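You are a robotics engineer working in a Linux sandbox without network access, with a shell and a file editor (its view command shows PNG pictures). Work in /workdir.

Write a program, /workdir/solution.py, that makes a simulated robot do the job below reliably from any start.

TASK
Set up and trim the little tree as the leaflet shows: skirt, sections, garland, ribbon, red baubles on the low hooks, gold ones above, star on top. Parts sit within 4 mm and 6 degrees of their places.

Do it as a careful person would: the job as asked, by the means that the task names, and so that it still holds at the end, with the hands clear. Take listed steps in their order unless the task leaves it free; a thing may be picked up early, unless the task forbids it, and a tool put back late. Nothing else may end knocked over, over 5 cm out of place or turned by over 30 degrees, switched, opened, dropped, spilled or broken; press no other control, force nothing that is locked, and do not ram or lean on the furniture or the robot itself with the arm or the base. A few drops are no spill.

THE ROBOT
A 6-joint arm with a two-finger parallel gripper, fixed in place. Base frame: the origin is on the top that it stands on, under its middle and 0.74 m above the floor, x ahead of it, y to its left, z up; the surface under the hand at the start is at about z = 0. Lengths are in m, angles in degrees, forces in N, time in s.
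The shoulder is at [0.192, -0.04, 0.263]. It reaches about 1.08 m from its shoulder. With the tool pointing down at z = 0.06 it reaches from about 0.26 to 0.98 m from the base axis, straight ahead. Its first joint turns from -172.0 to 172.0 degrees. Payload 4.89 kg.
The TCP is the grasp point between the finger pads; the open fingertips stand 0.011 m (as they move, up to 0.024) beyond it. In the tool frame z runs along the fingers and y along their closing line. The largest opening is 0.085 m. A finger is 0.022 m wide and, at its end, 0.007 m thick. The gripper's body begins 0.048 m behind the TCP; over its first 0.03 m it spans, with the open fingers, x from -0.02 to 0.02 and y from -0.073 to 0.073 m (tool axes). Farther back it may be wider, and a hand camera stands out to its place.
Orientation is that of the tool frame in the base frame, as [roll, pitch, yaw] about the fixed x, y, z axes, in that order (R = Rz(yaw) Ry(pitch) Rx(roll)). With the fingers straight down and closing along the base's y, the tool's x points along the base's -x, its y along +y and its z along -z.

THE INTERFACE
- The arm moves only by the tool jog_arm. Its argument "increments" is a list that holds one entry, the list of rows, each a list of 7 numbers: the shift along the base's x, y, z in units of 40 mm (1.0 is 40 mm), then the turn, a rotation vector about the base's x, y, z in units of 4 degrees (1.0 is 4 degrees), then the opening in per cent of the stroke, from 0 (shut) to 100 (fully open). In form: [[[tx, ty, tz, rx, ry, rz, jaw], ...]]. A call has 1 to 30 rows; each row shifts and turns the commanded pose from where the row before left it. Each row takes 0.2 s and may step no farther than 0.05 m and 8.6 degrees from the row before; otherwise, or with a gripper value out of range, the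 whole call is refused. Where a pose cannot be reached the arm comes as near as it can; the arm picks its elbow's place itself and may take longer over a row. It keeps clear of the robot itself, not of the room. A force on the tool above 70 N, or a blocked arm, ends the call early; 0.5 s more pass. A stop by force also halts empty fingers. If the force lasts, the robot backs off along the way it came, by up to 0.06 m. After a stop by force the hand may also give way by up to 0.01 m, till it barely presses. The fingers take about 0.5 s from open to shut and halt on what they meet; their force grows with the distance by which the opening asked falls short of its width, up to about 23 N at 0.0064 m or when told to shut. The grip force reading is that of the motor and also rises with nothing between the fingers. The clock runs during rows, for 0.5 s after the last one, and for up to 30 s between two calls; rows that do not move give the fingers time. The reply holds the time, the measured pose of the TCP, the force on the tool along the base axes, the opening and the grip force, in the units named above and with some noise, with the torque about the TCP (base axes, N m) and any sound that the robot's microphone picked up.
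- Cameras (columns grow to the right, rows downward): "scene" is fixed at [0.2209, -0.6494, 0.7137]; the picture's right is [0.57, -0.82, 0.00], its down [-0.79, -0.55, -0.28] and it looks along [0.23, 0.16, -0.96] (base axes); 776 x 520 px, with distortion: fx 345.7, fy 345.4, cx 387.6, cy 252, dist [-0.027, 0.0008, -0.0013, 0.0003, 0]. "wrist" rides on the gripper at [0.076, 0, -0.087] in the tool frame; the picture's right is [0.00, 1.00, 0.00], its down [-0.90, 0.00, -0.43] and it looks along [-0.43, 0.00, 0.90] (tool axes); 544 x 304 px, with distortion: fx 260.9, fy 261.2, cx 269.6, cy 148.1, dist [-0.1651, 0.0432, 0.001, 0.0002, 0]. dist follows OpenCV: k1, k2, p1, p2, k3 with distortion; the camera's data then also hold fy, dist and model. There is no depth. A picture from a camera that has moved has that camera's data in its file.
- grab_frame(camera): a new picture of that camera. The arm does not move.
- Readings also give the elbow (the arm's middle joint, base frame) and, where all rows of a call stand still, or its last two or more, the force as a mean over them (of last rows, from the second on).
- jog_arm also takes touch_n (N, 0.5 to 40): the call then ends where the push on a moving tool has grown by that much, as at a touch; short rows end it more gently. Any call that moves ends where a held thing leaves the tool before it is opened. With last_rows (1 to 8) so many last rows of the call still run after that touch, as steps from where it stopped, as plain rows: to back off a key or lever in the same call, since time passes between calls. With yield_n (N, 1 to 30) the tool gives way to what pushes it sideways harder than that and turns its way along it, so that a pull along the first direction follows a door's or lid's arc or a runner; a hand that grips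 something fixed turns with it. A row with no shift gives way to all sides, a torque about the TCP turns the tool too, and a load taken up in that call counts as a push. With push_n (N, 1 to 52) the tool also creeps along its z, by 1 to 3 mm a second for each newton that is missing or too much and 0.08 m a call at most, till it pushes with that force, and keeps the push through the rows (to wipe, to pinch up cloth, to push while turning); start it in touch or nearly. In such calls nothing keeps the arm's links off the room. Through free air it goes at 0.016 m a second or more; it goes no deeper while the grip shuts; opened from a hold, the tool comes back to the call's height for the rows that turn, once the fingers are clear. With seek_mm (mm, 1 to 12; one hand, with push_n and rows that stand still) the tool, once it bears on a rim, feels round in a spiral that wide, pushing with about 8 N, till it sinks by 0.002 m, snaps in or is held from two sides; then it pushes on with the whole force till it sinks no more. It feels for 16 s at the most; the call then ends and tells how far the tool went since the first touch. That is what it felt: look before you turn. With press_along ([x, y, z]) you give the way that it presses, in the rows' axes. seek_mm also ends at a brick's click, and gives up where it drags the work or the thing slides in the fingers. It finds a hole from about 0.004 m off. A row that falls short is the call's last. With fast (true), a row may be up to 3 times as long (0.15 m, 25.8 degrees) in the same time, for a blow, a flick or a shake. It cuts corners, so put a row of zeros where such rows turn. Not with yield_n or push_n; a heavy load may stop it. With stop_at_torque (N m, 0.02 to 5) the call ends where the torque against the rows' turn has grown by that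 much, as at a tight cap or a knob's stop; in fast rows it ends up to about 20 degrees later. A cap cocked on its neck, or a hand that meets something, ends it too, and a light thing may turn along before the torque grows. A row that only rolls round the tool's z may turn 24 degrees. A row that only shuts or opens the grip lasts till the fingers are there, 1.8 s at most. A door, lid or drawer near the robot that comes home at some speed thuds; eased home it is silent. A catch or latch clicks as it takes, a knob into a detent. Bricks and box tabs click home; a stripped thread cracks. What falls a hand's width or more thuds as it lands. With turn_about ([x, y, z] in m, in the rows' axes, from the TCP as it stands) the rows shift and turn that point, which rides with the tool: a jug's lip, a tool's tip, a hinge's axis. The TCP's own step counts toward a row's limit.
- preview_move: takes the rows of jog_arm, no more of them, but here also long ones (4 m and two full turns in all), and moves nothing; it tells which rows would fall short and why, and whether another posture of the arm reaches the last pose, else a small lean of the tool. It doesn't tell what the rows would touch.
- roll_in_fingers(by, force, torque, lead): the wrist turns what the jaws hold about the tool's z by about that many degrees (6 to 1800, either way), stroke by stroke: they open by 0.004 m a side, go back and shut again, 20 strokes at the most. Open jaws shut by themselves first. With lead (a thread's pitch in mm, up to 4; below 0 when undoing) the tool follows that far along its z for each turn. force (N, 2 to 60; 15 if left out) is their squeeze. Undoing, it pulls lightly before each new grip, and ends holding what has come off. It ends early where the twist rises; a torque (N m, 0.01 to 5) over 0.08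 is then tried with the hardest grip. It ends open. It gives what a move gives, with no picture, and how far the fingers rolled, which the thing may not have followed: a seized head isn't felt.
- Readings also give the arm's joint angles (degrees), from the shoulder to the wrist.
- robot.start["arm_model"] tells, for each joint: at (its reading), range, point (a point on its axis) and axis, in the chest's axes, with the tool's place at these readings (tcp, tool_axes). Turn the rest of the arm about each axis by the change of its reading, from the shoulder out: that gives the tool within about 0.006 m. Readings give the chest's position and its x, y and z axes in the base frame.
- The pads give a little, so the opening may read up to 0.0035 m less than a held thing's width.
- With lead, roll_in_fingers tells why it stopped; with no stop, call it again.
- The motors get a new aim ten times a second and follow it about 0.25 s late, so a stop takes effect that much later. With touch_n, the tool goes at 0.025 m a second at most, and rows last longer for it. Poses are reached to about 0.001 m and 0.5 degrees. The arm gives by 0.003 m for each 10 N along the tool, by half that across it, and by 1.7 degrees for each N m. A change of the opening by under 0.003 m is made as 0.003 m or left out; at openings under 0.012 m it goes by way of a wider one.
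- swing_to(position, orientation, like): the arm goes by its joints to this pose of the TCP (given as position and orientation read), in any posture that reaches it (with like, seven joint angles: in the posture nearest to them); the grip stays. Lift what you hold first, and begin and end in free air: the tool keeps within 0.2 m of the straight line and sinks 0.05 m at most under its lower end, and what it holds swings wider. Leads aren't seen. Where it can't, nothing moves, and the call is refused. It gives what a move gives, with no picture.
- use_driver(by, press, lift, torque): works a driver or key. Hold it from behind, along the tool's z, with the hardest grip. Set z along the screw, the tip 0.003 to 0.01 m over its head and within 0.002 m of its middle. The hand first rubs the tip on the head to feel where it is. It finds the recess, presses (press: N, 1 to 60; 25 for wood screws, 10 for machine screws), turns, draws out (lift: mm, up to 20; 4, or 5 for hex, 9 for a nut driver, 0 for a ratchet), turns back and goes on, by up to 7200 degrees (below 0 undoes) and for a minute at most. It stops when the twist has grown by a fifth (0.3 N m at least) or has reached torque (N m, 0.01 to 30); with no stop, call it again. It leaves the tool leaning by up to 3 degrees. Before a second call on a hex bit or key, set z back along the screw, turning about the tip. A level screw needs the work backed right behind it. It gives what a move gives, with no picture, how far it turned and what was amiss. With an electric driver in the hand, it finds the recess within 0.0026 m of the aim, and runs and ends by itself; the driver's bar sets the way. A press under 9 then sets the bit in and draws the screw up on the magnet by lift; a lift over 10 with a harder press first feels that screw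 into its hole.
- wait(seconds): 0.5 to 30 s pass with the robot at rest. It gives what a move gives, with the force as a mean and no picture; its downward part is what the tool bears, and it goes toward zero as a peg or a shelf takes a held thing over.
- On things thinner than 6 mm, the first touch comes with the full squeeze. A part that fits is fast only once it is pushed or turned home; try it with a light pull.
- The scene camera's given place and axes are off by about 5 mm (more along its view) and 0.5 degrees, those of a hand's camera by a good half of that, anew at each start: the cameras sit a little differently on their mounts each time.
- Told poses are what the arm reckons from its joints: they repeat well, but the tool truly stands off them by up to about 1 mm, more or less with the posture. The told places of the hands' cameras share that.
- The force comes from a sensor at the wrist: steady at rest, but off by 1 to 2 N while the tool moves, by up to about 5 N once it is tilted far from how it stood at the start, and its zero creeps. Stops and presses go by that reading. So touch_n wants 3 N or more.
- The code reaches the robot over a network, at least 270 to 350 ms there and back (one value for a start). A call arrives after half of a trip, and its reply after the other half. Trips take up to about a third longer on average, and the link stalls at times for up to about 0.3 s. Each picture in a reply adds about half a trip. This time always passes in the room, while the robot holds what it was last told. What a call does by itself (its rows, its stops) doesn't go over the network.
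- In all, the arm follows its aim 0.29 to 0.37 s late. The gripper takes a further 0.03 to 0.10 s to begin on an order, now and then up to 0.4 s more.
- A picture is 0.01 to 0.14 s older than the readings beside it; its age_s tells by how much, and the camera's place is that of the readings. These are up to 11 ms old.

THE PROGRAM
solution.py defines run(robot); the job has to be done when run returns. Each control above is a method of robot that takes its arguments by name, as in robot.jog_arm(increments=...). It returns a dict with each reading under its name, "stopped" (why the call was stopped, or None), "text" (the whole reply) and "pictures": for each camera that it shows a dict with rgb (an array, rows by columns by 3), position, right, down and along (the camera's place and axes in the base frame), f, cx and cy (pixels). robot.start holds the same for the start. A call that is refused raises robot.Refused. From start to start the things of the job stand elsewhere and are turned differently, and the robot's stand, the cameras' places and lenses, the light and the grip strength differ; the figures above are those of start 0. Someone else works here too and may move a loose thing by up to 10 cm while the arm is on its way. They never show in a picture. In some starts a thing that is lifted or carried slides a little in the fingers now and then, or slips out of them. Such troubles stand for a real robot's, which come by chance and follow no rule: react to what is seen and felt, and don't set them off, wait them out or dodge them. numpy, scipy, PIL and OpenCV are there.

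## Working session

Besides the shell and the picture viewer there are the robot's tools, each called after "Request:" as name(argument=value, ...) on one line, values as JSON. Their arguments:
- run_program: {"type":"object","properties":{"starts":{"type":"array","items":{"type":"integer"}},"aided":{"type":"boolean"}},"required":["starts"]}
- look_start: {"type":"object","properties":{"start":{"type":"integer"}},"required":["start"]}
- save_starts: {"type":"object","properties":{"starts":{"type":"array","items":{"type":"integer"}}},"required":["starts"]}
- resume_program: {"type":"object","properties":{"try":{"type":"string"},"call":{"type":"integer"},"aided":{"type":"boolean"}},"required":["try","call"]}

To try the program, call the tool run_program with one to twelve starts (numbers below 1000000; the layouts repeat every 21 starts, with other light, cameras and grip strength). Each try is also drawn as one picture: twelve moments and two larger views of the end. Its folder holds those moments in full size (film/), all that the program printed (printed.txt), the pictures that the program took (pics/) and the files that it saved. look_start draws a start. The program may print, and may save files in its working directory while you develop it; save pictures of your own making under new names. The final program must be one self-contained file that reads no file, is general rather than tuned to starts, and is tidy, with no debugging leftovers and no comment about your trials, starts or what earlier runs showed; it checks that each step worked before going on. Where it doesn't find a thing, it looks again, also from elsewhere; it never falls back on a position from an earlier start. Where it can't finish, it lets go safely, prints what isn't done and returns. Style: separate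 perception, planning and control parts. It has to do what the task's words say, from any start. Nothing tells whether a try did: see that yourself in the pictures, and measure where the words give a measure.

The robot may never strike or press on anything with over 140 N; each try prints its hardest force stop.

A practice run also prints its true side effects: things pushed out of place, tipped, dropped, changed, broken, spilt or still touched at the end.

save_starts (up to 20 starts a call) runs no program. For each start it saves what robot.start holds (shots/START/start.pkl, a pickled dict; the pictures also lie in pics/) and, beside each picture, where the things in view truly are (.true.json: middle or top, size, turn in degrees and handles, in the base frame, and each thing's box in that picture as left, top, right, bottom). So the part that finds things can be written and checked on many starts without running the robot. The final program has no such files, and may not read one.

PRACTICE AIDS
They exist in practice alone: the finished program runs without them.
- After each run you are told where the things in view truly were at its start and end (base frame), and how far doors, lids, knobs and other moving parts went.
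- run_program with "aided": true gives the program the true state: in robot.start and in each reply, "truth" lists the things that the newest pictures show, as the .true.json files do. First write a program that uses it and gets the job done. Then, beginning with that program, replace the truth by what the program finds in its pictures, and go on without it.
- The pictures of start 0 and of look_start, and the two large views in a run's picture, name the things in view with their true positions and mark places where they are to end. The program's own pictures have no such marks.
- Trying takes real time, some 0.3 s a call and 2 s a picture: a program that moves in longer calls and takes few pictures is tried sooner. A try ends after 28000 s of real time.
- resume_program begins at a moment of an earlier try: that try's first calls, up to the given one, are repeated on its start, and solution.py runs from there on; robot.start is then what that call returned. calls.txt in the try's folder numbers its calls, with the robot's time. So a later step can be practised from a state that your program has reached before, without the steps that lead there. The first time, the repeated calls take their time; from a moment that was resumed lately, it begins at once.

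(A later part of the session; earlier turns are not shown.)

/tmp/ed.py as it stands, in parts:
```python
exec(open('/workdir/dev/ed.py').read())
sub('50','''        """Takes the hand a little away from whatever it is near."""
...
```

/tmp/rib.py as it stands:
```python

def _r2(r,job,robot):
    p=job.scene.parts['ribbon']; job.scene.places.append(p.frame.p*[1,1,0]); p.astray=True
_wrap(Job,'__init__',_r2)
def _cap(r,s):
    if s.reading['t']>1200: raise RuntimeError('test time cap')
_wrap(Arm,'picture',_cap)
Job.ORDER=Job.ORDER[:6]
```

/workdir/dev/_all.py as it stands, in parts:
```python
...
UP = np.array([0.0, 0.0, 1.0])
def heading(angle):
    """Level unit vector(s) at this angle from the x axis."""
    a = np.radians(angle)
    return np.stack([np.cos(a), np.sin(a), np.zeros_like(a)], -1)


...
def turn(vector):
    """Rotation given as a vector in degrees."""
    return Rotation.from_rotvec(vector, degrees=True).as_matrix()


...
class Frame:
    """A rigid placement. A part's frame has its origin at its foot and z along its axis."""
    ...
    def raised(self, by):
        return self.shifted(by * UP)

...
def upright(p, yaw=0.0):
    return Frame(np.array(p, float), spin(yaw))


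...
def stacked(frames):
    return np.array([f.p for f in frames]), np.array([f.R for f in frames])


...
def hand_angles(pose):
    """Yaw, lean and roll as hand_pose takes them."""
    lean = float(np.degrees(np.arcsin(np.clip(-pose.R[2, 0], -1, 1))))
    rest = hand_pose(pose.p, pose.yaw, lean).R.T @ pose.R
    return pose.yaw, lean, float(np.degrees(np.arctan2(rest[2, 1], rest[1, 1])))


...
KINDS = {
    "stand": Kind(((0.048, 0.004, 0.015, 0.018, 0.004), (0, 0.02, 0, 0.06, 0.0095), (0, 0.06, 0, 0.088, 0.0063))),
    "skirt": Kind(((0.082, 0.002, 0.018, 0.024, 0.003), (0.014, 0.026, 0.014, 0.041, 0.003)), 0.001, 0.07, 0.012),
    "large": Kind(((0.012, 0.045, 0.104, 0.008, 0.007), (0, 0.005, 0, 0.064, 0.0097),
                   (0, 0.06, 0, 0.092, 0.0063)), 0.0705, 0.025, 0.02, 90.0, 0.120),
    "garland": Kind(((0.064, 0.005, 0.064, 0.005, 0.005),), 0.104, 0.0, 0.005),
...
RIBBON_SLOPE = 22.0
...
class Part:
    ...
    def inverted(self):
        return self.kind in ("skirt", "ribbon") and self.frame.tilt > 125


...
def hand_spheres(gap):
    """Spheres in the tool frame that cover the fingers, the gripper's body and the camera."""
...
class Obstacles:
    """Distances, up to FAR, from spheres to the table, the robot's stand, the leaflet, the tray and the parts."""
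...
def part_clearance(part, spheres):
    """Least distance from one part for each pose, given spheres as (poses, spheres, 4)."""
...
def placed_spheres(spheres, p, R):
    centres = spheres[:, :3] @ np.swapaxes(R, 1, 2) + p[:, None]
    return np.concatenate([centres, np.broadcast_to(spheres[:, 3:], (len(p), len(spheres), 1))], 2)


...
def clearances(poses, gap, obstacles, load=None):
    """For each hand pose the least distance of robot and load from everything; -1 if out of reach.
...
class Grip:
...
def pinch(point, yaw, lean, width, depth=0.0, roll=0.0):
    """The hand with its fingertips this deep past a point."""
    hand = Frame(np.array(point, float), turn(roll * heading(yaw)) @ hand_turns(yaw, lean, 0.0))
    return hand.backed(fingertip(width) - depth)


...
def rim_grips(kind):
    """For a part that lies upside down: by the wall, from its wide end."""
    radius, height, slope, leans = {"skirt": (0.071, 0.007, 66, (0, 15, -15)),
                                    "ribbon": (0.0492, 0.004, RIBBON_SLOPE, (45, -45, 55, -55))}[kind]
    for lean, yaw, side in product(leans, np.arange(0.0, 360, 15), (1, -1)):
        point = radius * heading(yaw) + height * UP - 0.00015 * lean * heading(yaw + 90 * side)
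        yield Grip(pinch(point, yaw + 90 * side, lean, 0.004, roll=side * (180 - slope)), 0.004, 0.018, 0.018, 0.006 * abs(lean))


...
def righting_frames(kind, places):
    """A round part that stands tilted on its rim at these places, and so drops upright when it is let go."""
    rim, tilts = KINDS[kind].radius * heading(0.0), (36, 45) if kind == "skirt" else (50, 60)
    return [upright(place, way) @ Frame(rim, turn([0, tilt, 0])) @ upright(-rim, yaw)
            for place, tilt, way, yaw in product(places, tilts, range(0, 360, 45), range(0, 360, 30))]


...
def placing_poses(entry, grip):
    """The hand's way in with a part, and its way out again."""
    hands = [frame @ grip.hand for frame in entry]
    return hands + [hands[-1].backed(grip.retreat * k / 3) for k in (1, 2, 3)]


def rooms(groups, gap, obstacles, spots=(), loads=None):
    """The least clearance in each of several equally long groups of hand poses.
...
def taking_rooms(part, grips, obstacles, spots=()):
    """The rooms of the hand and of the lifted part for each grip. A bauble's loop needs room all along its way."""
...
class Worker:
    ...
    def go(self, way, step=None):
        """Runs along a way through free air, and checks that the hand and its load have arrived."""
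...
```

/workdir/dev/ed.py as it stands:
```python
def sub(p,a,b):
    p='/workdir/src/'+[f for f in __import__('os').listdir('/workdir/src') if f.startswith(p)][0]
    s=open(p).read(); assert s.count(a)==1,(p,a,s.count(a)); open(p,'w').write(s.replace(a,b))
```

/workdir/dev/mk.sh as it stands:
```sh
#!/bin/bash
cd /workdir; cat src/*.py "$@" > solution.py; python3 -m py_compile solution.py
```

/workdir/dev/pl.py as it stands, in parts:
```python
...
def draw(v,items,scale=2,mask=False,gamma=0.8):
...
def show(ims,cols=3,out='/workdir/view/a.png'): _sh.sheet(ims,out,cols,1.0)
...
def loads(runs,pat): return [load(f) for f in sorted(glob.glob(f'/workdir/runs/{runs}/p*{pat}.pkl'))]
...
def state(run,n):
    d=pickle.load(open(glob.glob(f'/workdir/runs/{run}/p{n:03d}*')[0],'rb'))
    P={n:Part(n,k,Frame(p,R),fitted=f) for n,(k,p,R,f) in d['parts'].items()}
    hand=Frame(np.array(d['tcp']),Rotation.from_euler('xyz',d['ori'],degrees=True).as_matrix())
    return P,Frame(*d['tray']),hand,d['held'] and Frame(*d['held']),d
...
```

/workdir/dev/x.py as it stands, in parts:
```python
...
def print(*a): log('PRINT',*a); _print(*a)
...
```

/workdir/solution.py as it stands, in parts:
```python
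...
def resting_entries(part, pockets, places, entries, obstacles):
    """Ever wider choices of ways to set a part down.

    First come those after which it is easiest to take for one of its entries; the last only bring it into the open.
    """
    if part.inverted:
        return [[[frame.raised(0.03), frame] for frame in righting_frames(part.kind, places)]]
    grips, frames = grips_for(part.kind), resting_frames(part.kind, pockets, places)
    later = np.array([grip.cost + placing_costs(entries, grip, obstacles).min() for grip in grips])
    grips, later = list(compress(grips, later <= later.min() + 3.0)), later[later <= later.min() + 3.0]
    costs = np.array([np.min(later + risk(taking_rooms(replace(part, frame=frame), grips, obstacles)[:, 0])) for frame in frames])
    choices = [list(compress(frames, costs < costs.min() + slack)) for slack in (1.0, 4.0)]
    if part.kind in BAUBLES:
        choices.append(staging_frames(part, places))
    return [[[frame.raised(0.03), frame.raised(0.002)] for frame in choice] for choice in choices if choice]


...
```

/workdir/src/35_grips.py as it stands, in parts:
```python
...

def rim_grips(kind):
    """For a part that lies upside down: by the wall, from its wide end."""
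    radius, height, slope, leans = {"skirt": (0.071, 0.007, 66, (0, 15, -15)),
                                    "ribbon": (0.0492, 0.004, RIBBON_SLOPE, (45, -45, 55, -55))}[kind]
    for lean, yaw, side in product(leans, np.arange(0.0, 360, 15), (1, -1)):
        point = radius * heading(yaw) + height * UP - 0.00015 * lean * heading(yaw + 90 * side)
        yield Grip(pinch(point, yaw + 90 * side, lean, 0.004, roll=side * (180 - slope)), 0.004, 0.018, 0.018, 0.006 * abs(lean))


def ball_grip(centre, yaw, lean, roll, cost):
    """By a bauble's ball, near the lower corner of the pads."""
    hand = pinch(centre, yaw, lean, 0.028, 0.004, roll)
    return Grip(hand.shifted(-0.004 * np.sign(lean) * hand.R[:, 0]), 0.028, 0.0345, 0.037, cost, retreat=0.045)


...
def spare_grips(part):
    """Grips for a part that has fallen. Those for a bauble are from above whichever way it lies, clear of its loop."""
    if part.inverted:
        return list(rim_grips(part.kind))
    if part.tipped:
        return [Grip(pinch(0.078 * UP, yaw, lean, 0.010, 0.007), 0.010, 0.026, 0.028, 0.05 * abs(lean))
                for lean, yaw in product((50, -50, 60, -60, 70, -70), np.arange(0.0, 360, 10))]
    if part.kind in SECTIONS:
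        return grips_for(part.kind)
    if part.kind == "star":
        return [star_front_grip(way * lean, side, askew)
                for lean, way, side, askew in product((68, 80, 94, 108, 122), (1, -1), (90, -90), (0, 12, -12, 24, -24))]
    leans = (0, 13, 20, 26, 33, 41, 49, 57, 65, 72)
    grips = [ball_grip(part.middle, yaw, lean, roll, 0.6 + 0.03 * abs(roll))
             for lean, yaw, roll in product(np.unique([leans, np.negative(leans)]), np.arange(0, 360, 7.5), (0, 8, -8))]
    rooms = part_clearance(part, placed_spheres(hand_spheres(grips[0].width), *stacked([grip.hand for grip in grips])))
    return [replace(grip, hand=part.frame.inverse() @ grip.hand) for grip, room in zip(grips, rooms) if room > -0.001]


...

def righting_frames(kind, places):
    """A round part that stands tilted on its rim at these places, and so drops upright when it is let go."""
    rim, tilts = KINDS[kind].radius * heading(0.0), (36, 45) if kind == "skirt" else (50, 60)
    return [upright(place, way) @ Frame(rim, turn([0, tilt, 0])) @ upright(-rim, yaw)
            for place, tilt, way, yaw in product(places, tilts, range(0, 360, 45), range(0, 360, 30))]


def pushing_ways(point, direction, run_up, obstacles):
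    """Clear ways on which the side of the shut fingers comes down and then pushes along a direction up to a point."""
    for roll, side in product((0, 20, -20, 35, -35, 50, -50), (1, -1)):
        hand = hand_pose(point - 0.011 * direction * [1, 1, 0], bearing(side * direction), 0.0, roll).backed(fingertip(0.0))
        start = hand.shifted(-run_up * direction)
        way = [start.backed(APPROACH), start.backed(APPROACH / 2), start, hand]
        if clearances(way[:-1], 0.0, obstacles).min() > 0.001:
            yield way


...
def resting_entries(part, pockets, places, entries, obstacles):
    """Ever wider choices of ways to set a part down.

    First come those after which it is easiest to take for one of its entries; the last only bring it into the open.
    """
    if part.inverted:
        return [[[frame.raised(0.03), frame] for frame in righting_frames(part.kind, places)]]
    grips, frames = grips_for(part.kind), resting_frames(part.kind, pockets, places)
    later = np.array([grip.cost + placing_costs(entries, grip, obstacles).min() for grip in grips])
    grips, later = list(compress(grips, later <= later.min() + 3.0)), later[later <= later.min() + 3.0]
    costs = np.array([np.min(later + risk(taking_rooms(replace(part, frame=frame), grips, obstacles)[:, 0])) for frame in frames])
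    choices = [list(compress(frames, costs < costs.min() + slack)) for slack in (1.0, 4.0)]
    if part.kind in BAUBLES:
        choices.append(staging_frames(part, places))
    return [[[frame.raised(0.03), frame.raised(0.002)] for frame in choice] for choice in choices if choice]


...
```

Request:
resume_program(try="073_start9", call=250, aided=true)

```text
start 9: the program crashed; ended at 1202 s after 253 calls; force stops 0; side effects: mini ribbon is still touched; picture: runs/075_start9/film.png
truly, at the start (base frame, m): little tree stand middle [0.292, -0.491, 0.047], turned 113.0 degrees; mini red bauble middle [0.21, -0.36, 0.034], turned 96.0 degrees; mini red bauble middle [0.206, -0.314, 0.034], turned 96.0 degrees; large tree section middle [0.297, -0.923, 0.047], turned 109.0 degrees; mini red bauble middle [0.201, -0.268, 0.034], turned 96.0 degrees; mini red bauble middle [0.196, -0.223, 0.034], turned 96.0 degrees; small tree section middle [0.449, -0.056, 0.05], turned 96.0 degrees; mini gold bauble middle [0.165, -0.365, 0.034], turned 96.0 degrees; mini gold bauble middle [0.16, -0.319, 0.034], turned 96.0 degrees; wired bead garland middle [0.222, -0.662, 0.005], turned 91.0 degrees; mini gold bauble middle [0.155, -0.273, 0.034], turned 96.0 degrees; mini gold bauble middle [0.15, -0.228, 0.034], turned 96.0 degrees; middle tree section middle [0.405, -0.272, 0.044], turned 86.0 degrees; wired ribbon hoop middle [0.187, -0.064, 0.009], turned 93.0 degrees; star topper middle [0.167, -0.175, 0.049], turned 96.0 degrees; little tree skirt middle [0.431, -0.671, 0.022], turned 89.0 degrees
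truly, at the end (base frame, m): mini red bauble middle [0.21, -0.36, 0.034], turned 96.0 degrees; mini red bauble middle [0.206, -0.314, 0.034], turned 96.0 degrees; large tree section middle [0.293, -0.491, 0.117], turned 109.0 degrees; mini red bauble middle [0.201, -0.268, 0.034], turned 96.0 degrees; mini red bauble middle [0.196, -0.223, 0.034], turned 96.0 degrees; small tree section middle [0.449, -0.056, 0.05], turned 96.0 degrees; mini gold bauble middle [0.165, -0.365, 0.034], turned 96.0 degrees; mini gold bauble middle [0.16, -0.319, 0.034], turned 96.0 degrees; wired bead garland middle [0.292, -0.491, 0.11], turned -173.0 degrees; mini gold bauble middle [0.155, -0.273, 0.034], turned 96.0 degrees; mini gold bauble middle [0.15, -0.228, 0.034], turned 96.0 degrees; middle tree section middle [0.292, -0.491, 0.188], turned 109.0 degrees; wired ribbon hoop middle [0.382, -0.251, 0.079], turned 167.0 degrees; star topper middle [0.167, -0.175, 0.049], turned 96.0 degrees; little tree skirt middle [0.292, -0.491, 0.023], turned 46.0 degrees; bauble holder middle [0.178, -0.271, 0.014], turned 96.0 degrees
Trouble: the ribbon is not where it was.
Trouble: there is no way to grip the ribbon.
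Trouble: there is no way to grip the ribbon.
Trouble: there is no way to grip the ribbon.
Traceback (most recent call last):
  File "solution.py", line 2651, in run
    try: _run(robot)
         ~~~~^^^^^^^
  File "solution.py", line 2573, in run
    job.build()
    ~~~~~~~~~^^
  File "solution.py", line 2314, in build
    self.fit(kind)
    ~~~~~~~~^^^^^^
  File "solution.py", line 2618, in wrapped
    r=f(*a,**k)
  File "solution.py", line 2330, in fit
    self.lay_ring(part)
    ~~~~~~~~~~~~~^^^^^^
  File "solution.py", line 2462, in lay_ring
    entry = self.bring_to_tree(part)
  File "solution.py", line 2420, in bring_to_tree
    self.shift(part, entries)
    ~~~~~~~~~~^^^^^^^^^^^^^^^
  File "solution.py", line 2618, in wrapped
    r=f(*a,**k)
  File "solution.py", line 2553, in shift
    self.set_down(part, choice, rests)
    ~~~~~~~~~~~~~^^^^^^^^^^^^^^^^^^^^^
  File "solution.py", line 2268, in set_down
    rest = self.fetch(part, choice, rests)
  File "solution.py", line 2250, in fetch
    return self.bring(lambda: rank_entries(entries, self.grip, self.obstacles(), self.arm.pose))
           ~~~~~~~~~~^^^^^^^^^^^^^^^^^^^^^^^^^^^^^^^^^^^^^^^^^^^^^^^^^^^^^^^^^^^^^^^^^^^^^^^^^^^
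  File "solution.py", line 2241, in bring
    self.gauge()
    ~~~~~~~~~~^^
  File "solution.py", line 2221, in gauge
    fix = measure_held(self.look(), part.kind, self.grip.held)
                       ~~~~~~~~~^^
  File "solution.py", line 2041, in look
    return View(self.arm.picture(), self.arm.pose, self.arm.gap, self.camera)
                ~~~~~~~~~~~~~~~~^^
  File "solution.py", line 2619, in wrapped
    if after: after(r,*a,**k)
              ~~~~~^^^^^^^^^^
  File "solution.py", line 2671, in _cap
    if s.reading['t']>1200: raise RuntimeError('test time cap')
                            ^^^^^^^^^^^^^^^^^^^^^^^^^^^^^^^^^^^
RuntimeError: test time cap
```

```bash
cd /workdir && d=$(ls -d runs/*_start9 | tail -1); grep -v "touch_n" $d/log.txt | sed -n '9,40p' | cut -c1-165; cat > /tmp/t4.py <<'E'
exec(open('/workdir/dev/pl.py').read())
for n in range(62,72):
    P,tray,hand,held,d=state('073_start13',n)
    T=[t for t in d['truth'] if 'small' in t['name']]
    print(n,np.round(hand.p,3),np.round(hand_angles(hand)),'room to small %.0f'%(1000*clearances([hand],d['gap'],Obstacles([P['small']],ground=-1))[0]), 'pc %.0f'%(1000*part_clearance(P['small'],placed_spheres(hand_spheres(d['gap']),*stacked([hand])))[0]),T and T[0]['centre'])
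V=loads('073_start13','06[6-9]*')+loads('073_start13','070*')
show([draw(v,[],1) for v in V],3)
E
python3 /tmp/t4.py
```

```text
  # p006_ribbon_seek_searches t 661.9 hand [0.308 0.006 0.247] [30. 20.  0.]
  # p007_ribbon_seek_searches t 666.3 hand [ 0.308 -0.135  0.246] [-31.  20.  -0.]
     fix ribbon OK 0.60/100 [ 0.3815 -0.1951  0.018 ] yaw -0.0 tilt 180.0 err 1 1 -0 y-0 tilt 180/180 
  # p008_ribbon_seek_sight t 675.0 hand [ 0.435 -0.226  0.152] [-31.  20.   0.]
  # p009_ribbon_seek_sight t 686.8 hand [ 0.381 -0.257  0.152] [-91.  20.  -0.]
  # p010_ribbon_seek_sight t 697.0 hand [ 0.436 -0.164  0.152] [30. 20.  0.]
     fix ribbon OK 0.63/300 [ 0.3814 -0.1958  0.018 ] yaw 0.0 tilt 180.0 err 1 0 -0 y0 tilt 180/180 
   grip ribbon None
NOTE shift ribbon
   grip ribbon [ -66.  -41. -150.] world [66. 41. 30.]
  # p011_ribbon_take_close_on t 709.8 hand [ 0.459 -0.214  0.059] [66. 41. 30.]
     fix inverted !!NO 0.02/100 [ 0.3815 -0.196   0.0186] yaw -0.0 tilt 178.7  
PRINT Trouble: the ribbon is not where it was.
  # p012_ribbon_build_check_tree t 717.4 hand [ 0.439 -0.491  0.21 ] [ 0. 25.  0.]
  # p013_ribbon_build_check_tree t 726.8 hand [ 0.147 -0.491  0.211] [-180.   25.    0.]
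     fix tree OK 0.44/240 [ 0.2935 -0.491   0.    ] yaw 3.9 tilt 0.0  
== ribbon t 726.8 cpu 21
  # p014_ribbon_locate_sight t 732.4 hand [ 0.322 -0.212  0.152] [-165.   20.   -0.]
  # p015_ribbon_locate_sight t 736.8 hand [ 0.365 -0.255  0.151] [-105.   20.   -0.]
  # p016_ribbon_locate_sight t 744.1 hand [ 0.365 -0.136  0.152] [105.  20.   0.]
     fix ribbon OK 0.64/264 [ 0.3348 -0.1344  0.018 ] yaw -0.0 tilt 180.0 err 1 1 -0 y-0 tilt 180/180 
  # p017_ribbon_locate_sight t 752.6 hand [ 0.351 -0.074  0.152] [75. 20. -0.]
  # p018_ribbon_locate_sight t 757.0 hand [ 0.394 -0.118  0.151] [15. 20.  0.]
  # p019_ribbon_locate_sight t 767.1 hand [ 0.281 -0.166  0.151] [-150.   20.    0.]
     fix ribbon OK 0.60/300 [ 0.3348 -0.1342  0.018 ] yaw -0.0 tilt 180.0 err 1 1 -0 y-0 tilt 180/180 
   grip ribbon None
NOTE shift ribbon
   grip ribbon [-24. -41. 150.] world [ 24.  41. -30.]
  # p020_ribbon_take_close_on t 786.7 hand [ 0.317 -0.057  0.059] [ 24.  41. -30.]
     fix inverted OK 0.44/100 [ 0.3339 -0.1349  0.0175] yaw -0.0 tilt 179.7  
     shut to 0.0028
  # p021_ribbon_take_gauge t 797.3 hand [ 0.303 -0.088  0.05 ] [ 25.  41. -29.]
62 [ 0.247 -0.035  0.158] [180. -20.  -0.] room to small 40 pc 50 [0.46, -0.058, 0.05]
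63 [0.235 0.086 0.101] [75. 50.  0.] room to small 40 pc 50 [0.46, -0.058, 0.05]
64 [0.238 0.101 0.248] [75. 20.  0.] room to small 40 pc 50 [0.46, -0.058, 0.05]
65 [0.338 0.001 0.246] [15. 20.  0.] room to small 40 pc 50 [0.46, -0.058, 0.05]
66 [0.444 0.041 0.152] [15. 20. -0.] room to small 40 pc 50 [0.46, -0.058, 0.05]
67 [0.4   0.085 0.151] [75. 20.  0.] room to small 40 pc 50 [0.46, -0.058, 0.05]
68 [ 0.428 -0.019  0.151] [-45.  20.  -0.] room to small 40 pc 50 [0.46, -0.058, 0.05]
69 [0.47  0.038 0.063] [-66.  41. -29.] room to small 36 pc 36 [0.46, -0.058, 0.05]
70 [0.437 0.052 0.055] [-65.  41. -29.] room to small 31 pc 32 [0.482, -0.076, 0.05]
71 [ 0.429 -0.498  0.21 ] [ 0. 25.  0.] room to small 40 pc 50 [0.482, -0.076, 0.05]
```

```bash
cd /workdir && d=runs/075_start9; grep -v "touch_n" $d/log.txt | sed -n '40,200p' | grep -vE "locate_sight|check_tree|seek_s|fix tree" | cut -c1-165 | head -50; grep touch_n $d/log.txt | head -8 | cut -c1-200
```

```text
  # p021_ribbon_take_gauge t 797.3 hand [ 0.303 -0.088  0.05 ] [ 25.  41. -29.]
     fix ribbon OK 0.39/84 [ 0.336  -0.1336  0.0424] yaw 1.4 tilt 174.6 err 0 -0 -1 y-0 tilt 175/174 change [ 1.4 -1.6 -4.8] [-4.9  3.3 -1.3]
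  # p022_ribbon_bring_gauge t 804.9 hand [ 0.388 -0.302  0.108] [ 76. -39.  75.]
     fix ribbon OK 0.43/83 [ 0.3889 -0.2567  0.075 ] yaw 44.3 tilt 60.6 err 1 -0 0 y0 tilt 61/61 change [ 0.8 -1.1 -2.1] [-0.4  0.1 -0.7]
     fix ribbon OK 0.61/287 [ 0.4065 -0.1988  0.018 ] yaw 0.0 tilt 180.0 err 1 0 -0 y0 tilt 180/180 
     fix ribbon OK 0.63/300 [ 0.4064 -0.199   0.018 ] yaw -0.0 tilt 180.0 err 0 0 -0 y-0 tilt 180/180 
   grip ribbon None
PRINT Trouble: there is no way to grip the ribbon.
== ribbon t 881.5 cpu 44
     fix ribbon OK 0.66/300 [ 0.4064 -0.199   0.018 ] yaw 0.0 tilt 180.0 err 0 -0 -0 y0 tilt 180/180 
   grip ribbon None
NOTE shift ribbon
   grip ribbon [  99.  -41. -150.] world [-99.  41.  30.]
  # p034_ribbon_take_close_on t 919.6 hand [ 0.327 -0.202  0.058] [-99.  41.  30.]
     fix inverted OK 0.44/100 [ 0.4056 -0.1993  0.0176] yaw 0.0 tilt 179.5  
     shut to 0.0024
  # p035_ribbon_take_gauge t 931.6 hand [ 0.352 -0.18   0.051] [-100.   41.   29.]
     fix ribbon OK 0.43/87 [ 0.4048 -0.1994  0.0417] yaw -0.5 tilt 175.3 err 1 0 -0 y0 tilt 175/175 change [-0.4  0.7 -3.2] [-1.5  5.1  0.4]
  # p036_ribbon_bring_gauge t 938.9 hand [ 0.41  -0.231  0.098] [-120.  -51.  -65.]
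     fix ribbon OK 0.37/84 [ 0.3817 -0.2736  0.0738] yaw -130.5 tilt 60.1 err -0 0 -1 y-0 tilt 60/60 change [-0.3  0.3 -1.3] [ 0.2 -0.   0.2]
     fix ribbon OK 0.62/290 [ 0.4288 -0.2455  0.018 ] yaw -0.0 tilt 180.0 err 1 1 -0 y-0 tilt 180/180 
     fix ribbon OK 0.63/300 [ 0.4289 -0.2452  0.018 ] yaw 0.0 tilt 180.0 err 1 1 -0 y-0 tilt 180/180 
   grip ribbon None
PRINT Trouble: there is no way to grip the ribbon.
== ribbon t 1021.6 cpu 66
     fix ribbon OK 0.65/300 [ 0.4286 -0.2456  0.018 ] yaw 0.0 tilt 180.0 err 1 0 -0 y-0 tilt 180/180 
   grip ribbon None
NOTE shift ribbon
   grip ribbon [ 114.  -41. -150.] world [-114.   41.   30.]
  # p048_ribbon_take_close_on t 1052.4 hand [ 0.351 -0.227  0.059] [-114.   41.   30.]
     fix inverted OK 0.48/100 [ 0.4275 -0.2455  0.018 ] yaw 0.0 tilt 179.6  
     shut to 0.0024
  # p049_ribbon_take_gauge t 1062.8 hand [ 0.381 -0.214  0.051] [-115.   41.   29.]
     fix ribbon OK 0.42/84 [ 0.427  -0.246   0.0425] yaw 0.1 tilt 175.0 err 1 1 -0 y0 tilt 175/175 change [-0.3  0.1 -3.9] [-2.1  4.9 -0. ]
  # p050_ribbon_bring_gauge t 1072.3 hand [ 0.415 -0.242  0.108] [-120.  -40.  -75.]
     fix ribbon OK 0.44/83 [ 0.3817 -0.2749  0.0753] yaw -178.4 tilt 60.0 err 1 0 -0 y-0 tilt 60/60 change [-0.8  1.  -0.8] [-0.4 -0.1  0.7]
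     fix ribbon OK 0.60/300 [ 0.352  -0.2997  0.018 ] yaw 0.0 tilt 180.0 err 1 0 -0 y0 tilt 180/180 
     fix ribbon OK 0.62/300 [ 0.352  -0.2995  0.018 ] yaw -0.0 tilt 180.0 err 1 1 -0 y-0 tilt 180/180 
   grip ribbon None
PRINT Trouble: there is no way to grip the ribbon.
== ribbon t 1150.7 cpu 88
     fix ribbon OK 0.64/300 [ 0.352  -0.2995  0.018 ] yaw 0.0 tilt 180.0 err 1 1 -0 y-0 tilt 180/180 
   grip ribbon None
NOTE shift ribbon
   grip ribbon [-24. -41. 150.] world [ 24.  41. -30.]
  # p062_ribbon_take_close_on t 1181.3 hand [ 0.334 -0.222  0.06 ] [ 24.  41. -30.]
     fix inverted OK 0.47/100 [ 0.3507 -0.3004  0.0174] yaw -0.0 tilt 179.9  
     shut to 0.0032
  # p063_ribbon_take_gauge t 1191.9 hand [ 0.319 -0.254  0.05 ] [ 25.  41. -29.]
     fix ribbon OK 0.43/84 [ 0.3516 -0.2995  0.0434] yaw 1.1 tilt 173.8 err 0 -1 -1 y-0 tilt 174/173 change [ 0.8 -1.3 -6. ] [-5.   4.  -0.9]
     jog {'touch_n': 10} t 713.6 [0.4591, -0.2137, 0.0993] left [-0.1  0.  -0.1] F [3.3, -2.2, 0.0] gap 0.018 None
     jog {'touch_n': 5} t 789.7 [0.3074, -0.074, 0.0429] left [ 0.7 -0.6 -0.1] F [3.9, -0.2, 0.9] gap 0.018 None
     jog {'touch_n': 5} t 793.5 [0.3025, -0.0886, 0.03] left [-0.6  0.3 -0.4] F [3.9, 0.1, 1.5] gap 0.018 None
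     jog {'touch_n': 4} t 813.3 [0.3874, -0.2997, 0.0772] left [-0.7 -0.5 -7.8] F [4.6, -5.7, -1.9] gap 0.0028 stopped in row 23: the force on the tool changed by as much as was ask
     jog {'touch_n': 10} t 861.3 [0.4235, -0.2584, 0.1914] left [ 0.5 -0.3  0.2] F [-0.6, -1.8, -1.1] gap 0.018 None
     jog {'touch_n': 5} t 922.6 [0.3408, -0.1904, 0.0438] left [-0.1  0.1 -0.8] F [-1.2, -1.2, -2.0] gap 0.018 None
     jog {'touch_n': 5} t 926.4 [0.3522, -0.1799, 0.0309] left [ 0.1 -0.7 -1. ] F [-2.2, -2.0, -1.9] gap 0.018 None
     jog {'touch_n': 4} t 947.4 [0.408, -0.2315, 0.0687] left [-0.1  0.5 -7.7] F [4.4, -5.6, -1.9] gap 0.0024 stopped in row 23: the force on the tool changed by as much as was ask
```

```bash
cd /workdir && cat > /tmp/t5.py <<'E'
exec(open('/workdir/dev/pl.py').read())
P,tray,hand,held,d=state('075_start9',19)
rb=P['ribbon']; obs=Obstacles([p for p in P.values() if p is not rb],tray)
places=[np.array(p+[0.0]) for p in ([0.431,-0.671],[0.297,-0.923],[0.222,-0.662],[0.405,-0.272])]
def grips(l): return [Grip(pinch(0.0492*heading(yaw)+0.004*UP-0.00015*lean*heading(yaw+90*side),yaw+90*side,lean,0.004,roll=side*(180-RIBBON_SLOPE)),0.004,0.018,0.018,0) for lean,yaw,side in product((l,-l),np.arange(0.,360,15),(1,-1))]
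def frames(tilt):
    rim=0.0515*heading(0.0); return [[f.raised(0.03),f] for f in (upright(place,way)@Frame(rim,turn([0,tilt,0]))@upright(-rim,yaw) for place,way,yaw in product(places,range(0,360,45),range(0,360,30)))]
for l in (45,55,62,68,74):
    G=grips(l); r=taking_rooms(rb,G,obs)[:,0]; k=np.argmax(r)
    print(l,'take %.0f'%(1000*r[k]),(r>0.002).sum(),[(t,round(1000*rooms([placing_poses(e,G[k]) for e in frames(t)],0.018,obs)[:,0].max())) for t in (30,36,42,48,54,60)])
E
python3 /tmp/t5.py
```

```text
45 take 3 31 [(30, -79), (36, -40), (42, -3), (48, 14), (54, 32), (60, 40)]
55 take 1 0 [(30, -56), (36, -30), (42, -9), (48, 11), (54, 32), (60, 40)]
62 take 1 0 [(30, -40), (36, -19), (42, 2), (48, 23), (54, 40), (60, 40)]
68 take -0 0 [(30, -30), (36, -9), (42, 12), (48, 33), (54, 40), (60, 40)]
74 take -12 0 [(30, -20), (36, 1), (42, 22), (48, 40), (54, 40), (60, 40)]
```

```bash
cd /workdir && cat > /tmp/e4.py <<'E'
exec(open('/workdir/dev/ed.py').read())
sub('35','''(0.0492, 0.004, RIBBON_SLOPE, (45, -45, 55, -55))''','''(0.0496, 0.003, RIBBON_SLOPE, (62, -62))''')
sub('35','''    rim, tilts = KINDS[kind].radius * heading(0.0), (36, 45) if kind == "skirt" else (50, 60)
    return [upright(place, way) @ Frame(rim, turn([0, tilt, 0])) @ upright(-rim, yaw)
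            for place, tilt, way, yaw in product(places, tilts, range(0, 360, 45), range(0, 360, 30))]
''','''    rim = KINDS[kind].radius * heading(0.0)
    return [upright(place, way) @ Frame(rim, turn([0, 46, 0])) @ upright(-rim, yaw)
            for place, way, yaw in product(places, range(0, 360, 30), range(0, 360, 15))]
''')
E
python3 /tmp/e4.py; sed -i 's/>1200/>1100/' /tmp/rib.py; dev/mk.sh dev/x.py dev/state.py /tmp/rib.py
```

```text
(no output)
```

Request:
resume_program(try="073_start9", call=250, aided=true)

```text
start 9: the program crashed; ended at 1104 s after 209 calls; force stops 0; side effects: none; picture: runs/076_start9/film.png
truly, at the start (base frame, m): little tree stand middle [0.292, -0.491, 0.047], turned 113.0 degrees; mini red bauble middle [0.21, -0.36, 0.034], turned 96.0 degrees; mini red bauble middle [0.206, -0.314, 0.034], turned 96.0 degrees; large tree section middle [0.297, -0.923, 0.047], turned 109.0 degrees; mini red bauble middle [0.201, -0.268, 0.034], turned 96.0 degrees; mini red bauble middle [0.196, -0.223, 0.034], turned 96.0 degrees; small tree section middle [0.449, -0.056, 0.05], turned 96.0 degrees; mini gold bauble middle [0.165, -0.365, 0.034], turned 96.0 degrees; mini gold bauble middle [0.16, -0.319, 0.034], turned 96.0 degrees; wired bead garland middle [0.222, -0.662, 0.005], turned 91.0 degrees; mini gold bauble middle [0.155, -0.273, 0.034], turned 96.0 degrees; mini gold bauble middle [0.15, -0.228, 0.034], turned 96.0 degrees; middle tree section middle [0.405, -0.272, 0.044], turned 86.0 degrees; wired ribbon hoop middle [0.187, -0.064, 0.009], turned 93.0 degrees; star topper middle [0.167, -0.175, 0.049], turned 96.0 degrees; little tree skirt middle [0.431, -0.671, 0.022], turned 89.0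 degrees
truly, at the end (base frame, m): mini red bauble middle [0.21, -0.36, 0.034], turned 96.0 degrees; mini red bauble middle [0.206, -0.314, 0.034], turned 96.0 degrees; large tree section middle [0.293, -0.491, 0.117], turned 109.0 degrees; mini red bauble middle [0.201, -0.268, 0.034], turned 96.0 degrees; mini red bauble middle [0.196, -0.223, 0.034], turned 96.0 degrees; small tree section middle [0.449, -0.056, 0.05], turned 96.0 degrees; mini gold bauble middle [0.165, -0.365, 0.034], turned 96.0 degrees; mini gold bauble middle [0.16, -0.319, 0.034], turned 96.0 degrees; wired bead garland middle [0.292, -0.491, 0.11], turned -173.0 degrees; mini gold bauble middle [0.155, -0.273, 0.034], turned 96.0 degrees; mini gold bauble middle [0.15, -0.228, 0.034], turned 96.0 degrees; middle tree section middle [0.292, -0.491, 0.188], turned 109.0 degrees; wired ribbon hoop middle [0.389, -0.281, 0.009], turned 99.0 degrees; star topper middle [0.167, -0.175, 0.049], turned 96.0 degrees; little tree skirt middle [0.292, -0.491, 0.023], turned 46.0 degrees; bauble holder middle [0.178, -0.271, 0.014], turned 96.0 degrees
Trouble: the ribbon is not where it was.
Trouble: there is no way to grip the ribbon.
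Trouble: there is no way to grip the ribbon.
Traceback (most recent call last):
  File "solution.py", line 2651, in run
    try: _run(robot)
         ~~~~^^^^^^^
  File "solution.py", line 2573, in run
    job.build()
    ~~~~~~~~~^^
  File "solution.py", line 2314, in build
    self.fit(kind)
    ~~~~~~~~^^^^^^
  File "solution.py", line 2618, in wrapped
    r=f(*a,**k)
  File "solution.py", line 2330, in fit
    self.lay_ring(part)
    ~~~~~~~~~~~~~^^^^^^
  File "solution.py", line 2462, in lay_ring
    entry = self.bring_to_tree(part)
  File "solution.py", line 2421, in bring_to_tree
    self.locate(part)
    ~~~~~~~~~~~^^^^^^
  File "solution.py", line 2093, in locate
    if not (self.on_its_peg(part) or self.close_up(part) or self.seek(part)):
                                     ~~~~~~~~~~~~~^^^^^^
  File "solution.py", line 2135, in close_up
    if not self.sight(part):
           ~~~~~~~~~~^^^^^^
  File "solution.py", line 2155, in sight
    views += islice(sides, more)
  File "solution.py", line 2060, in look_round
    while view := self.look_from(poses):
                  ~~~~~~~~~~~~~~^^^^^^^
  File "solution.py", line 2047, in look_from
    return self.look()
           ~~~~~~~~~^^
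  File "solution.py", line 2041, in look
    return View(self.arm.picture(), self.arm.pose, self.arm.gap, self.camera)
                ~~~~~~~~~~~~~~~~^^
  File "solution.py", line 2619, in wrapped
    if after: after(r,*a,**k)
              ~~~~~^^^^^^^^^^
  File "solution.py", line 2671, in _cap
    if s.reading['t']>1100: raise RuntimeError('test time cap')
                            ^^^^^^^^^^^^^^^^^^^^^^^^^^^^^^^^^^^
RuntimeError: test time cap
```

```bash
cd /workdir && d=$(ls -d runs/*_start9 | tail -1); grep -v "touch_n" $d/log.txt | sed -n '9,200p' | grep -vE "locate_sight|check_tree|seek_s|fix tree|ring_off" | cut -c1-165 | head -50
```

```text
     fix ribbon OK 0.59/100 [ 0.3815 -0.195   0.018 ] yaw -0.0 tilt 180.0 err 2 1 -0 y-0 tilt 180/180 
     fix ribbon OK 0.62/300 [ 0.3812 -0.1959  0.018 ] yaw 0.0 tilt 180.0 err 1 0 -0 y-0 tilt 180/180 
   grip ribbon None
NOTE shift ribbon
   grip ribbon [ 85.  55. 139.] world [-85. -55. -41.]
  # p011_ribbon_take_close_on t 717.0 hand [ 0.461 -0.182  0.045] [-84. -55. -41.]
     fix inverted !!NO 0.01/69 [ 0.3812 -0.1959  0.0181] yaw 0.0 tilt 179.8  
PRINT Trouble: the ribbon is not where it was.
== ribbon t 741.1 cpu 22
     fix ribbon OK 0.62/263 [ 0.3347 -0.1343  0.018 ] yaw -0.0 tilt 180.0 err 1 1 -0 y-0 tilt 180/180 
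     fix ribbon OK 0.60/300 [ 0.3349 -0.1342  0.018 ] yaw -0.0 tilt 180.0 err 1 1 -0 y-0 tilt 180/180 
   grip ribbon None
NOTE shift ribbon
   grip ribbon [175.  55. 139.] world [-175.  -55.  -41.]
  # p020_ribbon_take_close_on t 794.0 hand [ 0.349 -0.214  0.045] [-174.  -55.  -41.]
     fix inverted OK 0.72/69 [ 0.3343 -0.1343  0.0183] yaw 0.0 tilt 179.4  
     shut to 0.0032
  # p021_ribbon_take_gauge t 804.7 hand [ 0.317 -0.187  0.046] [-176.  -55.  -39.]
     fix ribbon OK 0.86/45 [ 0.336  -0.1355  0.0425] yaw -1.1 tilt 174.6 err 0 1 0 y0 tilt 175/174 change [ 2.1  0.7 -4.7] [5.8 1.4 0.9]
  # p022_ribbon_bring_gauge t 816.2 hand [ 0.403 -0.242  0.098] [103.  36.  86.]
     fix ribbon OK 0.52/46 [ 0.3973 -0.2868  0.0669] yaw -30.9 tilt 46.8 err -0 -1 -1 y-0 tilt 47/47 change [ 0.  -0.1  0.2] [ 0.4 -1.1 -0.2]
     fix ribbon OK 0.61/300 [ 0.3888 -0.2897  0.018 ] yaw 0.0 tilt 180.0 err 1 0 -0 y0 tilt 180/180 
     fix ribbon OK 0.65/300 [ 0.3889 -0.29    0.018 ] yaw 0.0 tilt 180.0 err 1 0 -0 y0 tilt 180/180 
   grip ribbon None
PRINT Trouble: there is no way to grip the ribbon.
== ribbon t 887.6 cpu 47
     fix ribbon OK 0.63/300 [ 0.3887 -0.29    0.018 ] yaw 0.0 tilt 180.0 err 1 0 -0 y0 tilt 180/180 
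   grip ribbon None
NOTE shift ribbon
   grip ribbon [175.  55. 139.] world [-175.  -55.  -41.]
  # p034_ribbon_take_close_on t 919.8 hand [ 0.403 -0.369  0.046] [-175.  -55.  -41.]
     fix inverted OK 0.74/69 [ 0.3884 -0.2897  0.0183] yaw 0.0 tilt 179.3  
     shut to 0.0032
  # p035_ribbon_take_gauge t 930.5 hand [ 0.371 -0.342  0.046] [-175.  -54.  -40.]
     fix ribbon OK 0.89/44 [ 0.3899 -0.2904  0.0442] yaw -1.2 tilt 173.4 err 0 2 0 y0 tilt 173/173 change [ 2.3  0.9 -5.2] [6.  2.3 1.2]
  # p036_ribbon_bring_gauge t 941.4 hand [ 0.404 -0.242  0.099] [103.  37.  86.]
     fix ribbon OK 0.63/46 [ 0.3963 -0.286   0.0665] yaw -29.9 tilt 45.6 err -2 -1 -2 y-0 tilt 46/47 change [-1.7 -0.8 -0.7] [-0.2  0.9 -1.1]
     fix ribbon OK 0.59/300 [ 0.385  -0.2862  0.018 ] yaw -0.0 tilt 180.0 err 1 1 0 y-0 tilt 180/180 
     fix ribbon OK 0.64/300 [ 0.3851 -0.2864  0.018 ] yaw -0.0 tilt 180.0 err 1 1 -0 y0 tilt 180/180 
   grip ribbon None
PRINT Trouble: there is no way to grip the ribbon.
== ribbon t 1010.0 cpu 69
     fix ribbon OK 0.63/300 [ 0.3852 -0.2865  0.018 ] yaw 0.0 tilt 180.0 err 1 0 -0 y0 tilt 180/180 
   grip ribbon None
NOTE shift ribbon
   grip ribbon [175.  55. 139.] world [-175.  -55.  -41.]
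  # p048_ribbon_take_close_on t 1041.8 hand [ 0.399 -0.366  0.046] [-175.  -55.  -40.]
     fix inverted OK 0.75/69 [ 0.3848 -0.2862  0.0182] yaw 0.0 tilt 179.4  
     shut to 0.0036
  # p049_ribbon_take_gauge t 1053.8 hand [ 0.367 -0.339  0.045] [-176.  -55.  -40.]
```

```bash
cd /workdir && for s in 1 3 5 7 9 13; do sed -n '/flipped by the test/,/== large/p' runs/073_start$s/log.txt | grep -E "fix inverted|bring_gauge|shut to|fix skirt OK 0.[89]" | head -5 | cut -c1-120; echo; done; cat > /tmp/e5.py <<'E'
exec(open('/workdir/dev/ed.py').read())
import re
s=open('/workdir/src/35_grips.py').read()
a=s.index('def rim_grips'); b=s.index('def ball_grip(')
s=s[:a]+'''def rim_grips():
    """For the skirt when it lies upside down: by its rim, with the pads nearly flat on it."""
    return [Grip(pinch(0.071 * heading(yaw) + 0.007 * UP, yaw + 90 * side, lean, 0.004, roll=114 * side),
                 0.004, 0.02, 0.02, 0.006 * abs(lean))
            for lean, yaw, side in product((0, 15, -15), np.arange(0.0, 360, 15), (1, -1))]


'''+s[b:]
a=s.index('def righting_frames'); b=s.index('def pushing_ways(')
s=s[:a]+'''def righting_frames(places, tilt):
    """The skirt tilted on its rim at these places, from where it sinks upright when it is let go."""
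    rim = KINDS["skirt"].radius * heading(0.0)
    return [upright(place, way) @ Frame(rim, turn([0, tilt, 0])) @ upright(-rim, yaw)
            for place, way, yaw in product(places, range(0, 360, 45), range(0, 360, 30))]


'''+s[b:]
open('/workdir/src/35_grips.py','w').write(s)
sub('35','return list(rim_grips(part.kind))','return rim_grips()')
sub('35','''for frame in righting_frames(part.kind, places)]]''','''for frame in righting_frames(places, tilt)] for tilt in (33, 45, 55)]''')
sub('10','''self.kind in ("skirt", "ribbon") and self.frame.tilt > 125''','''self.kind == "skirt" and self.frame.tilt > 125''')
E
python3 /tmp/e5.py; diff -r /tmp/src_070 src
```

```text
     fix inverted OK 0.40/78 [ 0.3899 -0.6376  0.0467] yaw -120.0 tilt 179.8  
     shut to 0.0037
  # p024_skirt_bring_gauge t 249.8 hand [ 0.376 -0.639  0.153] [ 45.   0. -69.]
     fix skirt OK 0.94/348 [ 0.4011 -0.6657 -0.    ] yaw -0.0 tilt 0.0 err -2 -1 -0 y-0 tilt 0/0 
     fix skirt OK 0.92/360 [ 0.4008 -0.666  -0.    ] yaw -0.0 tilt 0.0 err -2 -1 -0 y-0 tilt 0/0 

     fix inverted OK 0.45/75 [ 0.43   -0.7079  0.047 ] yaw 0.0 tilt 179.5  
     shut to 0.004
  # p024_skirt_bring_gauge t 243.1 hand [ 0.442 -0.682  0.154] [-14.   6. -69.]
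     fix skirt OK 0.92/352 [ 0.4495 -0.7176 -0.    ] yaw -0.0 tilt 0.0 err 2 0 -0 y-0 tilt 0/0 
     fix skirt OK 0.93/359 [ 0.4491 -0.7173 -0.    ] yaw 0.0 tilt 0.0 err 1 1 -0 y0 tilt 0/0 

     fix inverted OK 0.37/74 [ 0.4316 -0.6439  0.0467] yaw 0.0 tilt 179.4  
     shut to 0.0032
  # p024_skirt_bring_gauge t 240.8 hand [ 0.397 -0.704  0.15 ] [115. -15. -73.]
     fix skirt OK 0.86/360 [ 0.4471 -0.6796 -0.    ] yaw -0.0 tilt 0.0 err 0 1 -0 y-0 tilt 0/0 
     fix skirt OK 0.83/357 [ 0.4472 -0.6796 -0.    ] yaw -0.0 tilt 0.0 err 0 1 -0 y-0 tilt 0/0 

     fix inverted OK 0.42/72 [ 0.4293 -0.6571  0.0464] yaw 0.0 tilt 178.9  
     shut to 0.0032
  # p024_skirt_bring_gauge t 233.6 hand [ 0.41  -0.692  0.153] [-59.  -5.  70.]
     fix skirt OK 0.97/351 [ 0.4244 -0.6702 -0.    ] yaw 0.0 tilt 0.0 err 0 2 -0 y0 tilt 0/0 
     fix skirt OK 0.92/360 [ 0.4243 -0.6701 -0.    ] yaw 0.0 tilt 0.0 err 0 2 -0 y0 tilt 0/0 

     fix inverted OK 0.49/75 [ 0.4493 -0.6722  0.0478] yaw 0.0 tilt 148.3  
     shut to 0.0032
  # p024_skirt_bring_gauge t 246.8 hand [ 0.386 -0.66   0.151] [-124.   11.   70.]
     fix skirt OK 0.96/360 [ 0.4586 -0.695  -0.    ] yaw -0.0 tilt 0.0 err 1 -0 -0 y-0 tilt 0/0 
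     fix skirt OK 0.92/360 [ 0.4586 -0.6944 -0.    ] yaw -0.0 tilt 0.0 err 1 1 -0 y-0 tilt 0/0 

     fix inverted OK 0.42/70 [ 0.425  -0.6764  0.0487] yaw 0.0 tilt 179.1  
     shut to 0.0032
  # p024_skirt_bring_gauge t 251.4 hand [ 0.383 -0.68   0.147] [-127.   16.   69.]
     fix skirt OK 0.87/360 [ 0.4394 -0.6863 -0.    ] yaw -0.0 tilt 0.0 err 1 -1 -0 y-0 tilt 0/0 
     fix skirt OK 0.89/360 [ 0.4389 -0.6855 -0.    ] yaw -0.0 tilt 0.0 err 1 -0 -0 y-0 tilt 0/0 

diff -r /tmp/src_070/10_geom.py src/10_geom.py
181a182,183
> SKIRT_INVERTED = Frame(0.044 * UP, turn([180, 0, 0]))
> SKIRT_CAPSIZED = Frame(0.0165 * heading(0.0), turn([0, 33, 0])) @ SKIRT_INVERTED.shifted(-0.0165 * heading(0.0))
217a220,223
> 
>     @property
>     def inverted(self):
>         return self.kind == "skirt" and self.frame.tilt > 125
diff -r /tmp/src_070/24_find.py src/24_find.py
152a153,160
> def find_inverted(views, points):
>     """The best match for the skirt lying upside down, on its collar alone or on its rim too; None if none is plausible."""
>     poses = [SKIRT_INVERTED] + [turned(spin(yaw)) @ SKIRT_CAPSIZED for yaw in range(0, 360, 15)]
>     frames = peaks(views, bulk_of("skirt"), *placements(points, poses), 0.006, 4)
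>     fixes = [close_in(views, "skirt", frame, True) for frame in frames]
>     return best_of(fix for fix in fixes if fix.frame(body_spheres("skirt")[:, :3])[:, 2].min() > -0.003)
> 
> 
diff -r /tmp/src_070/28_scene.py src/28_scene.py
6c6
<                "seated": 0.32, "seated star": 0.15}
---
>                "seated": 0.32, "seated star": 0.15, "inverted": 0.15}
127a128,129
>         if part.kind == "skirt" and (inverted := find_inverted(views, self.vacant(part, points))):
>             fixes.append(replace(inverted, hits=1.2 * inverted.hits))
194c196,197
<         return self.accept(part, measure(views, outline_of(part.kind), part.frame, doubt, pivot))
---
>         fix = measure(views, outline_of(part.kind), part.frame, doubt, pivot)
>         return self.accept(part, fix, "inverted" if part.inverted else part.kind)
diff -r /tmp/src_070/35_grips.py src/35_grips.py
50a51,57
> def rim_grips():
>     """For the skirt when it lies upside down: by its rim, with the pads nearly flat on it."""
>     return [Grip(pinch(0.071 * heading(yaw) + 0.007 * UP, yaw + 90 * side, lean, 0.004, roll=114 * side),
>                  0.004, 0.02, 0.02, 0.006 * abs(lean))
>             for lean, yaw, side in product((0, 15, -15), np.arange(0.0, 360, 15), (1, -1))]
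> 
> 
65a73,74
>     if part.inverted:
>         return rim_grips()
143a153,159
> def righting_frames(places, tilt):
>     """The skirt tilted on its rim at these places, from where it sinks upright when it is let go."""
>     rim = KINDS["skirt"].radius * heading(0.0)
>     return [upright(place, way) @ Frame(rim, turn([0, tilt, 0])) @ upright(-rim, yaw)
>             for place, way, yaw in product(places, range(0, 360, 45), range(0, 360, 30))]
> 
> 
254a271,272
>     if part.inverted:
>         return [[[frame.raised(0.03), frame] for frame in righting_frames(places, tilt)] for tilt in (33, 45, 55)]
diff -r /tmp/src_070/55_job.py src/55_job.py
139c139
<         if choice is None and part.kind == "star":
---
>         if choice is None and (part.kind == "star" or part.inverted):
```

```bash
cd /workdir && cat > /tmp/e6.py <<'E'
exec(open('/workdir/dev/ed.py').read())
sub('35','for tilt in (33, 45, 55)]','for tilt in (45, 55)]')
sub('35','''    First come those after which it is easiest to take for one of its entries; the last only bring it into the open.
''','''    First come those after which it is easiest to take for one of its entries; the last only bring it into the open.
    A skirt that lies upside down is turned over on the way.
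''')
E
python3 /tmp/e6.py; dev/mk.sh; python3 -m py_compile solution.py && python3 -m pyflakes solution.py 2>/dev/null; awk 'length>130' solution.py | wc -l; grep -n -i -E "truth|debug|trial|start [0-9]|open\(|pickle|TODO|earlier run" solution.py; tail -n 10 solution.py; rm -rf /tmp/src_077; cp -r src /tmp/src_077
```

```text
0

def run(robot):
    job = Job(robot)
    try:
        job.build()
    except Failure as trouble:
        print(f"Giving up: {trouble}.")
    job.stand_back()
    undone = [part.name for part in job.scene.parts.values() if not part.fitted]
    print("Not in place: " + ", ".join(undone) + "." if undone else "The tree is set up and trimmed.")
```

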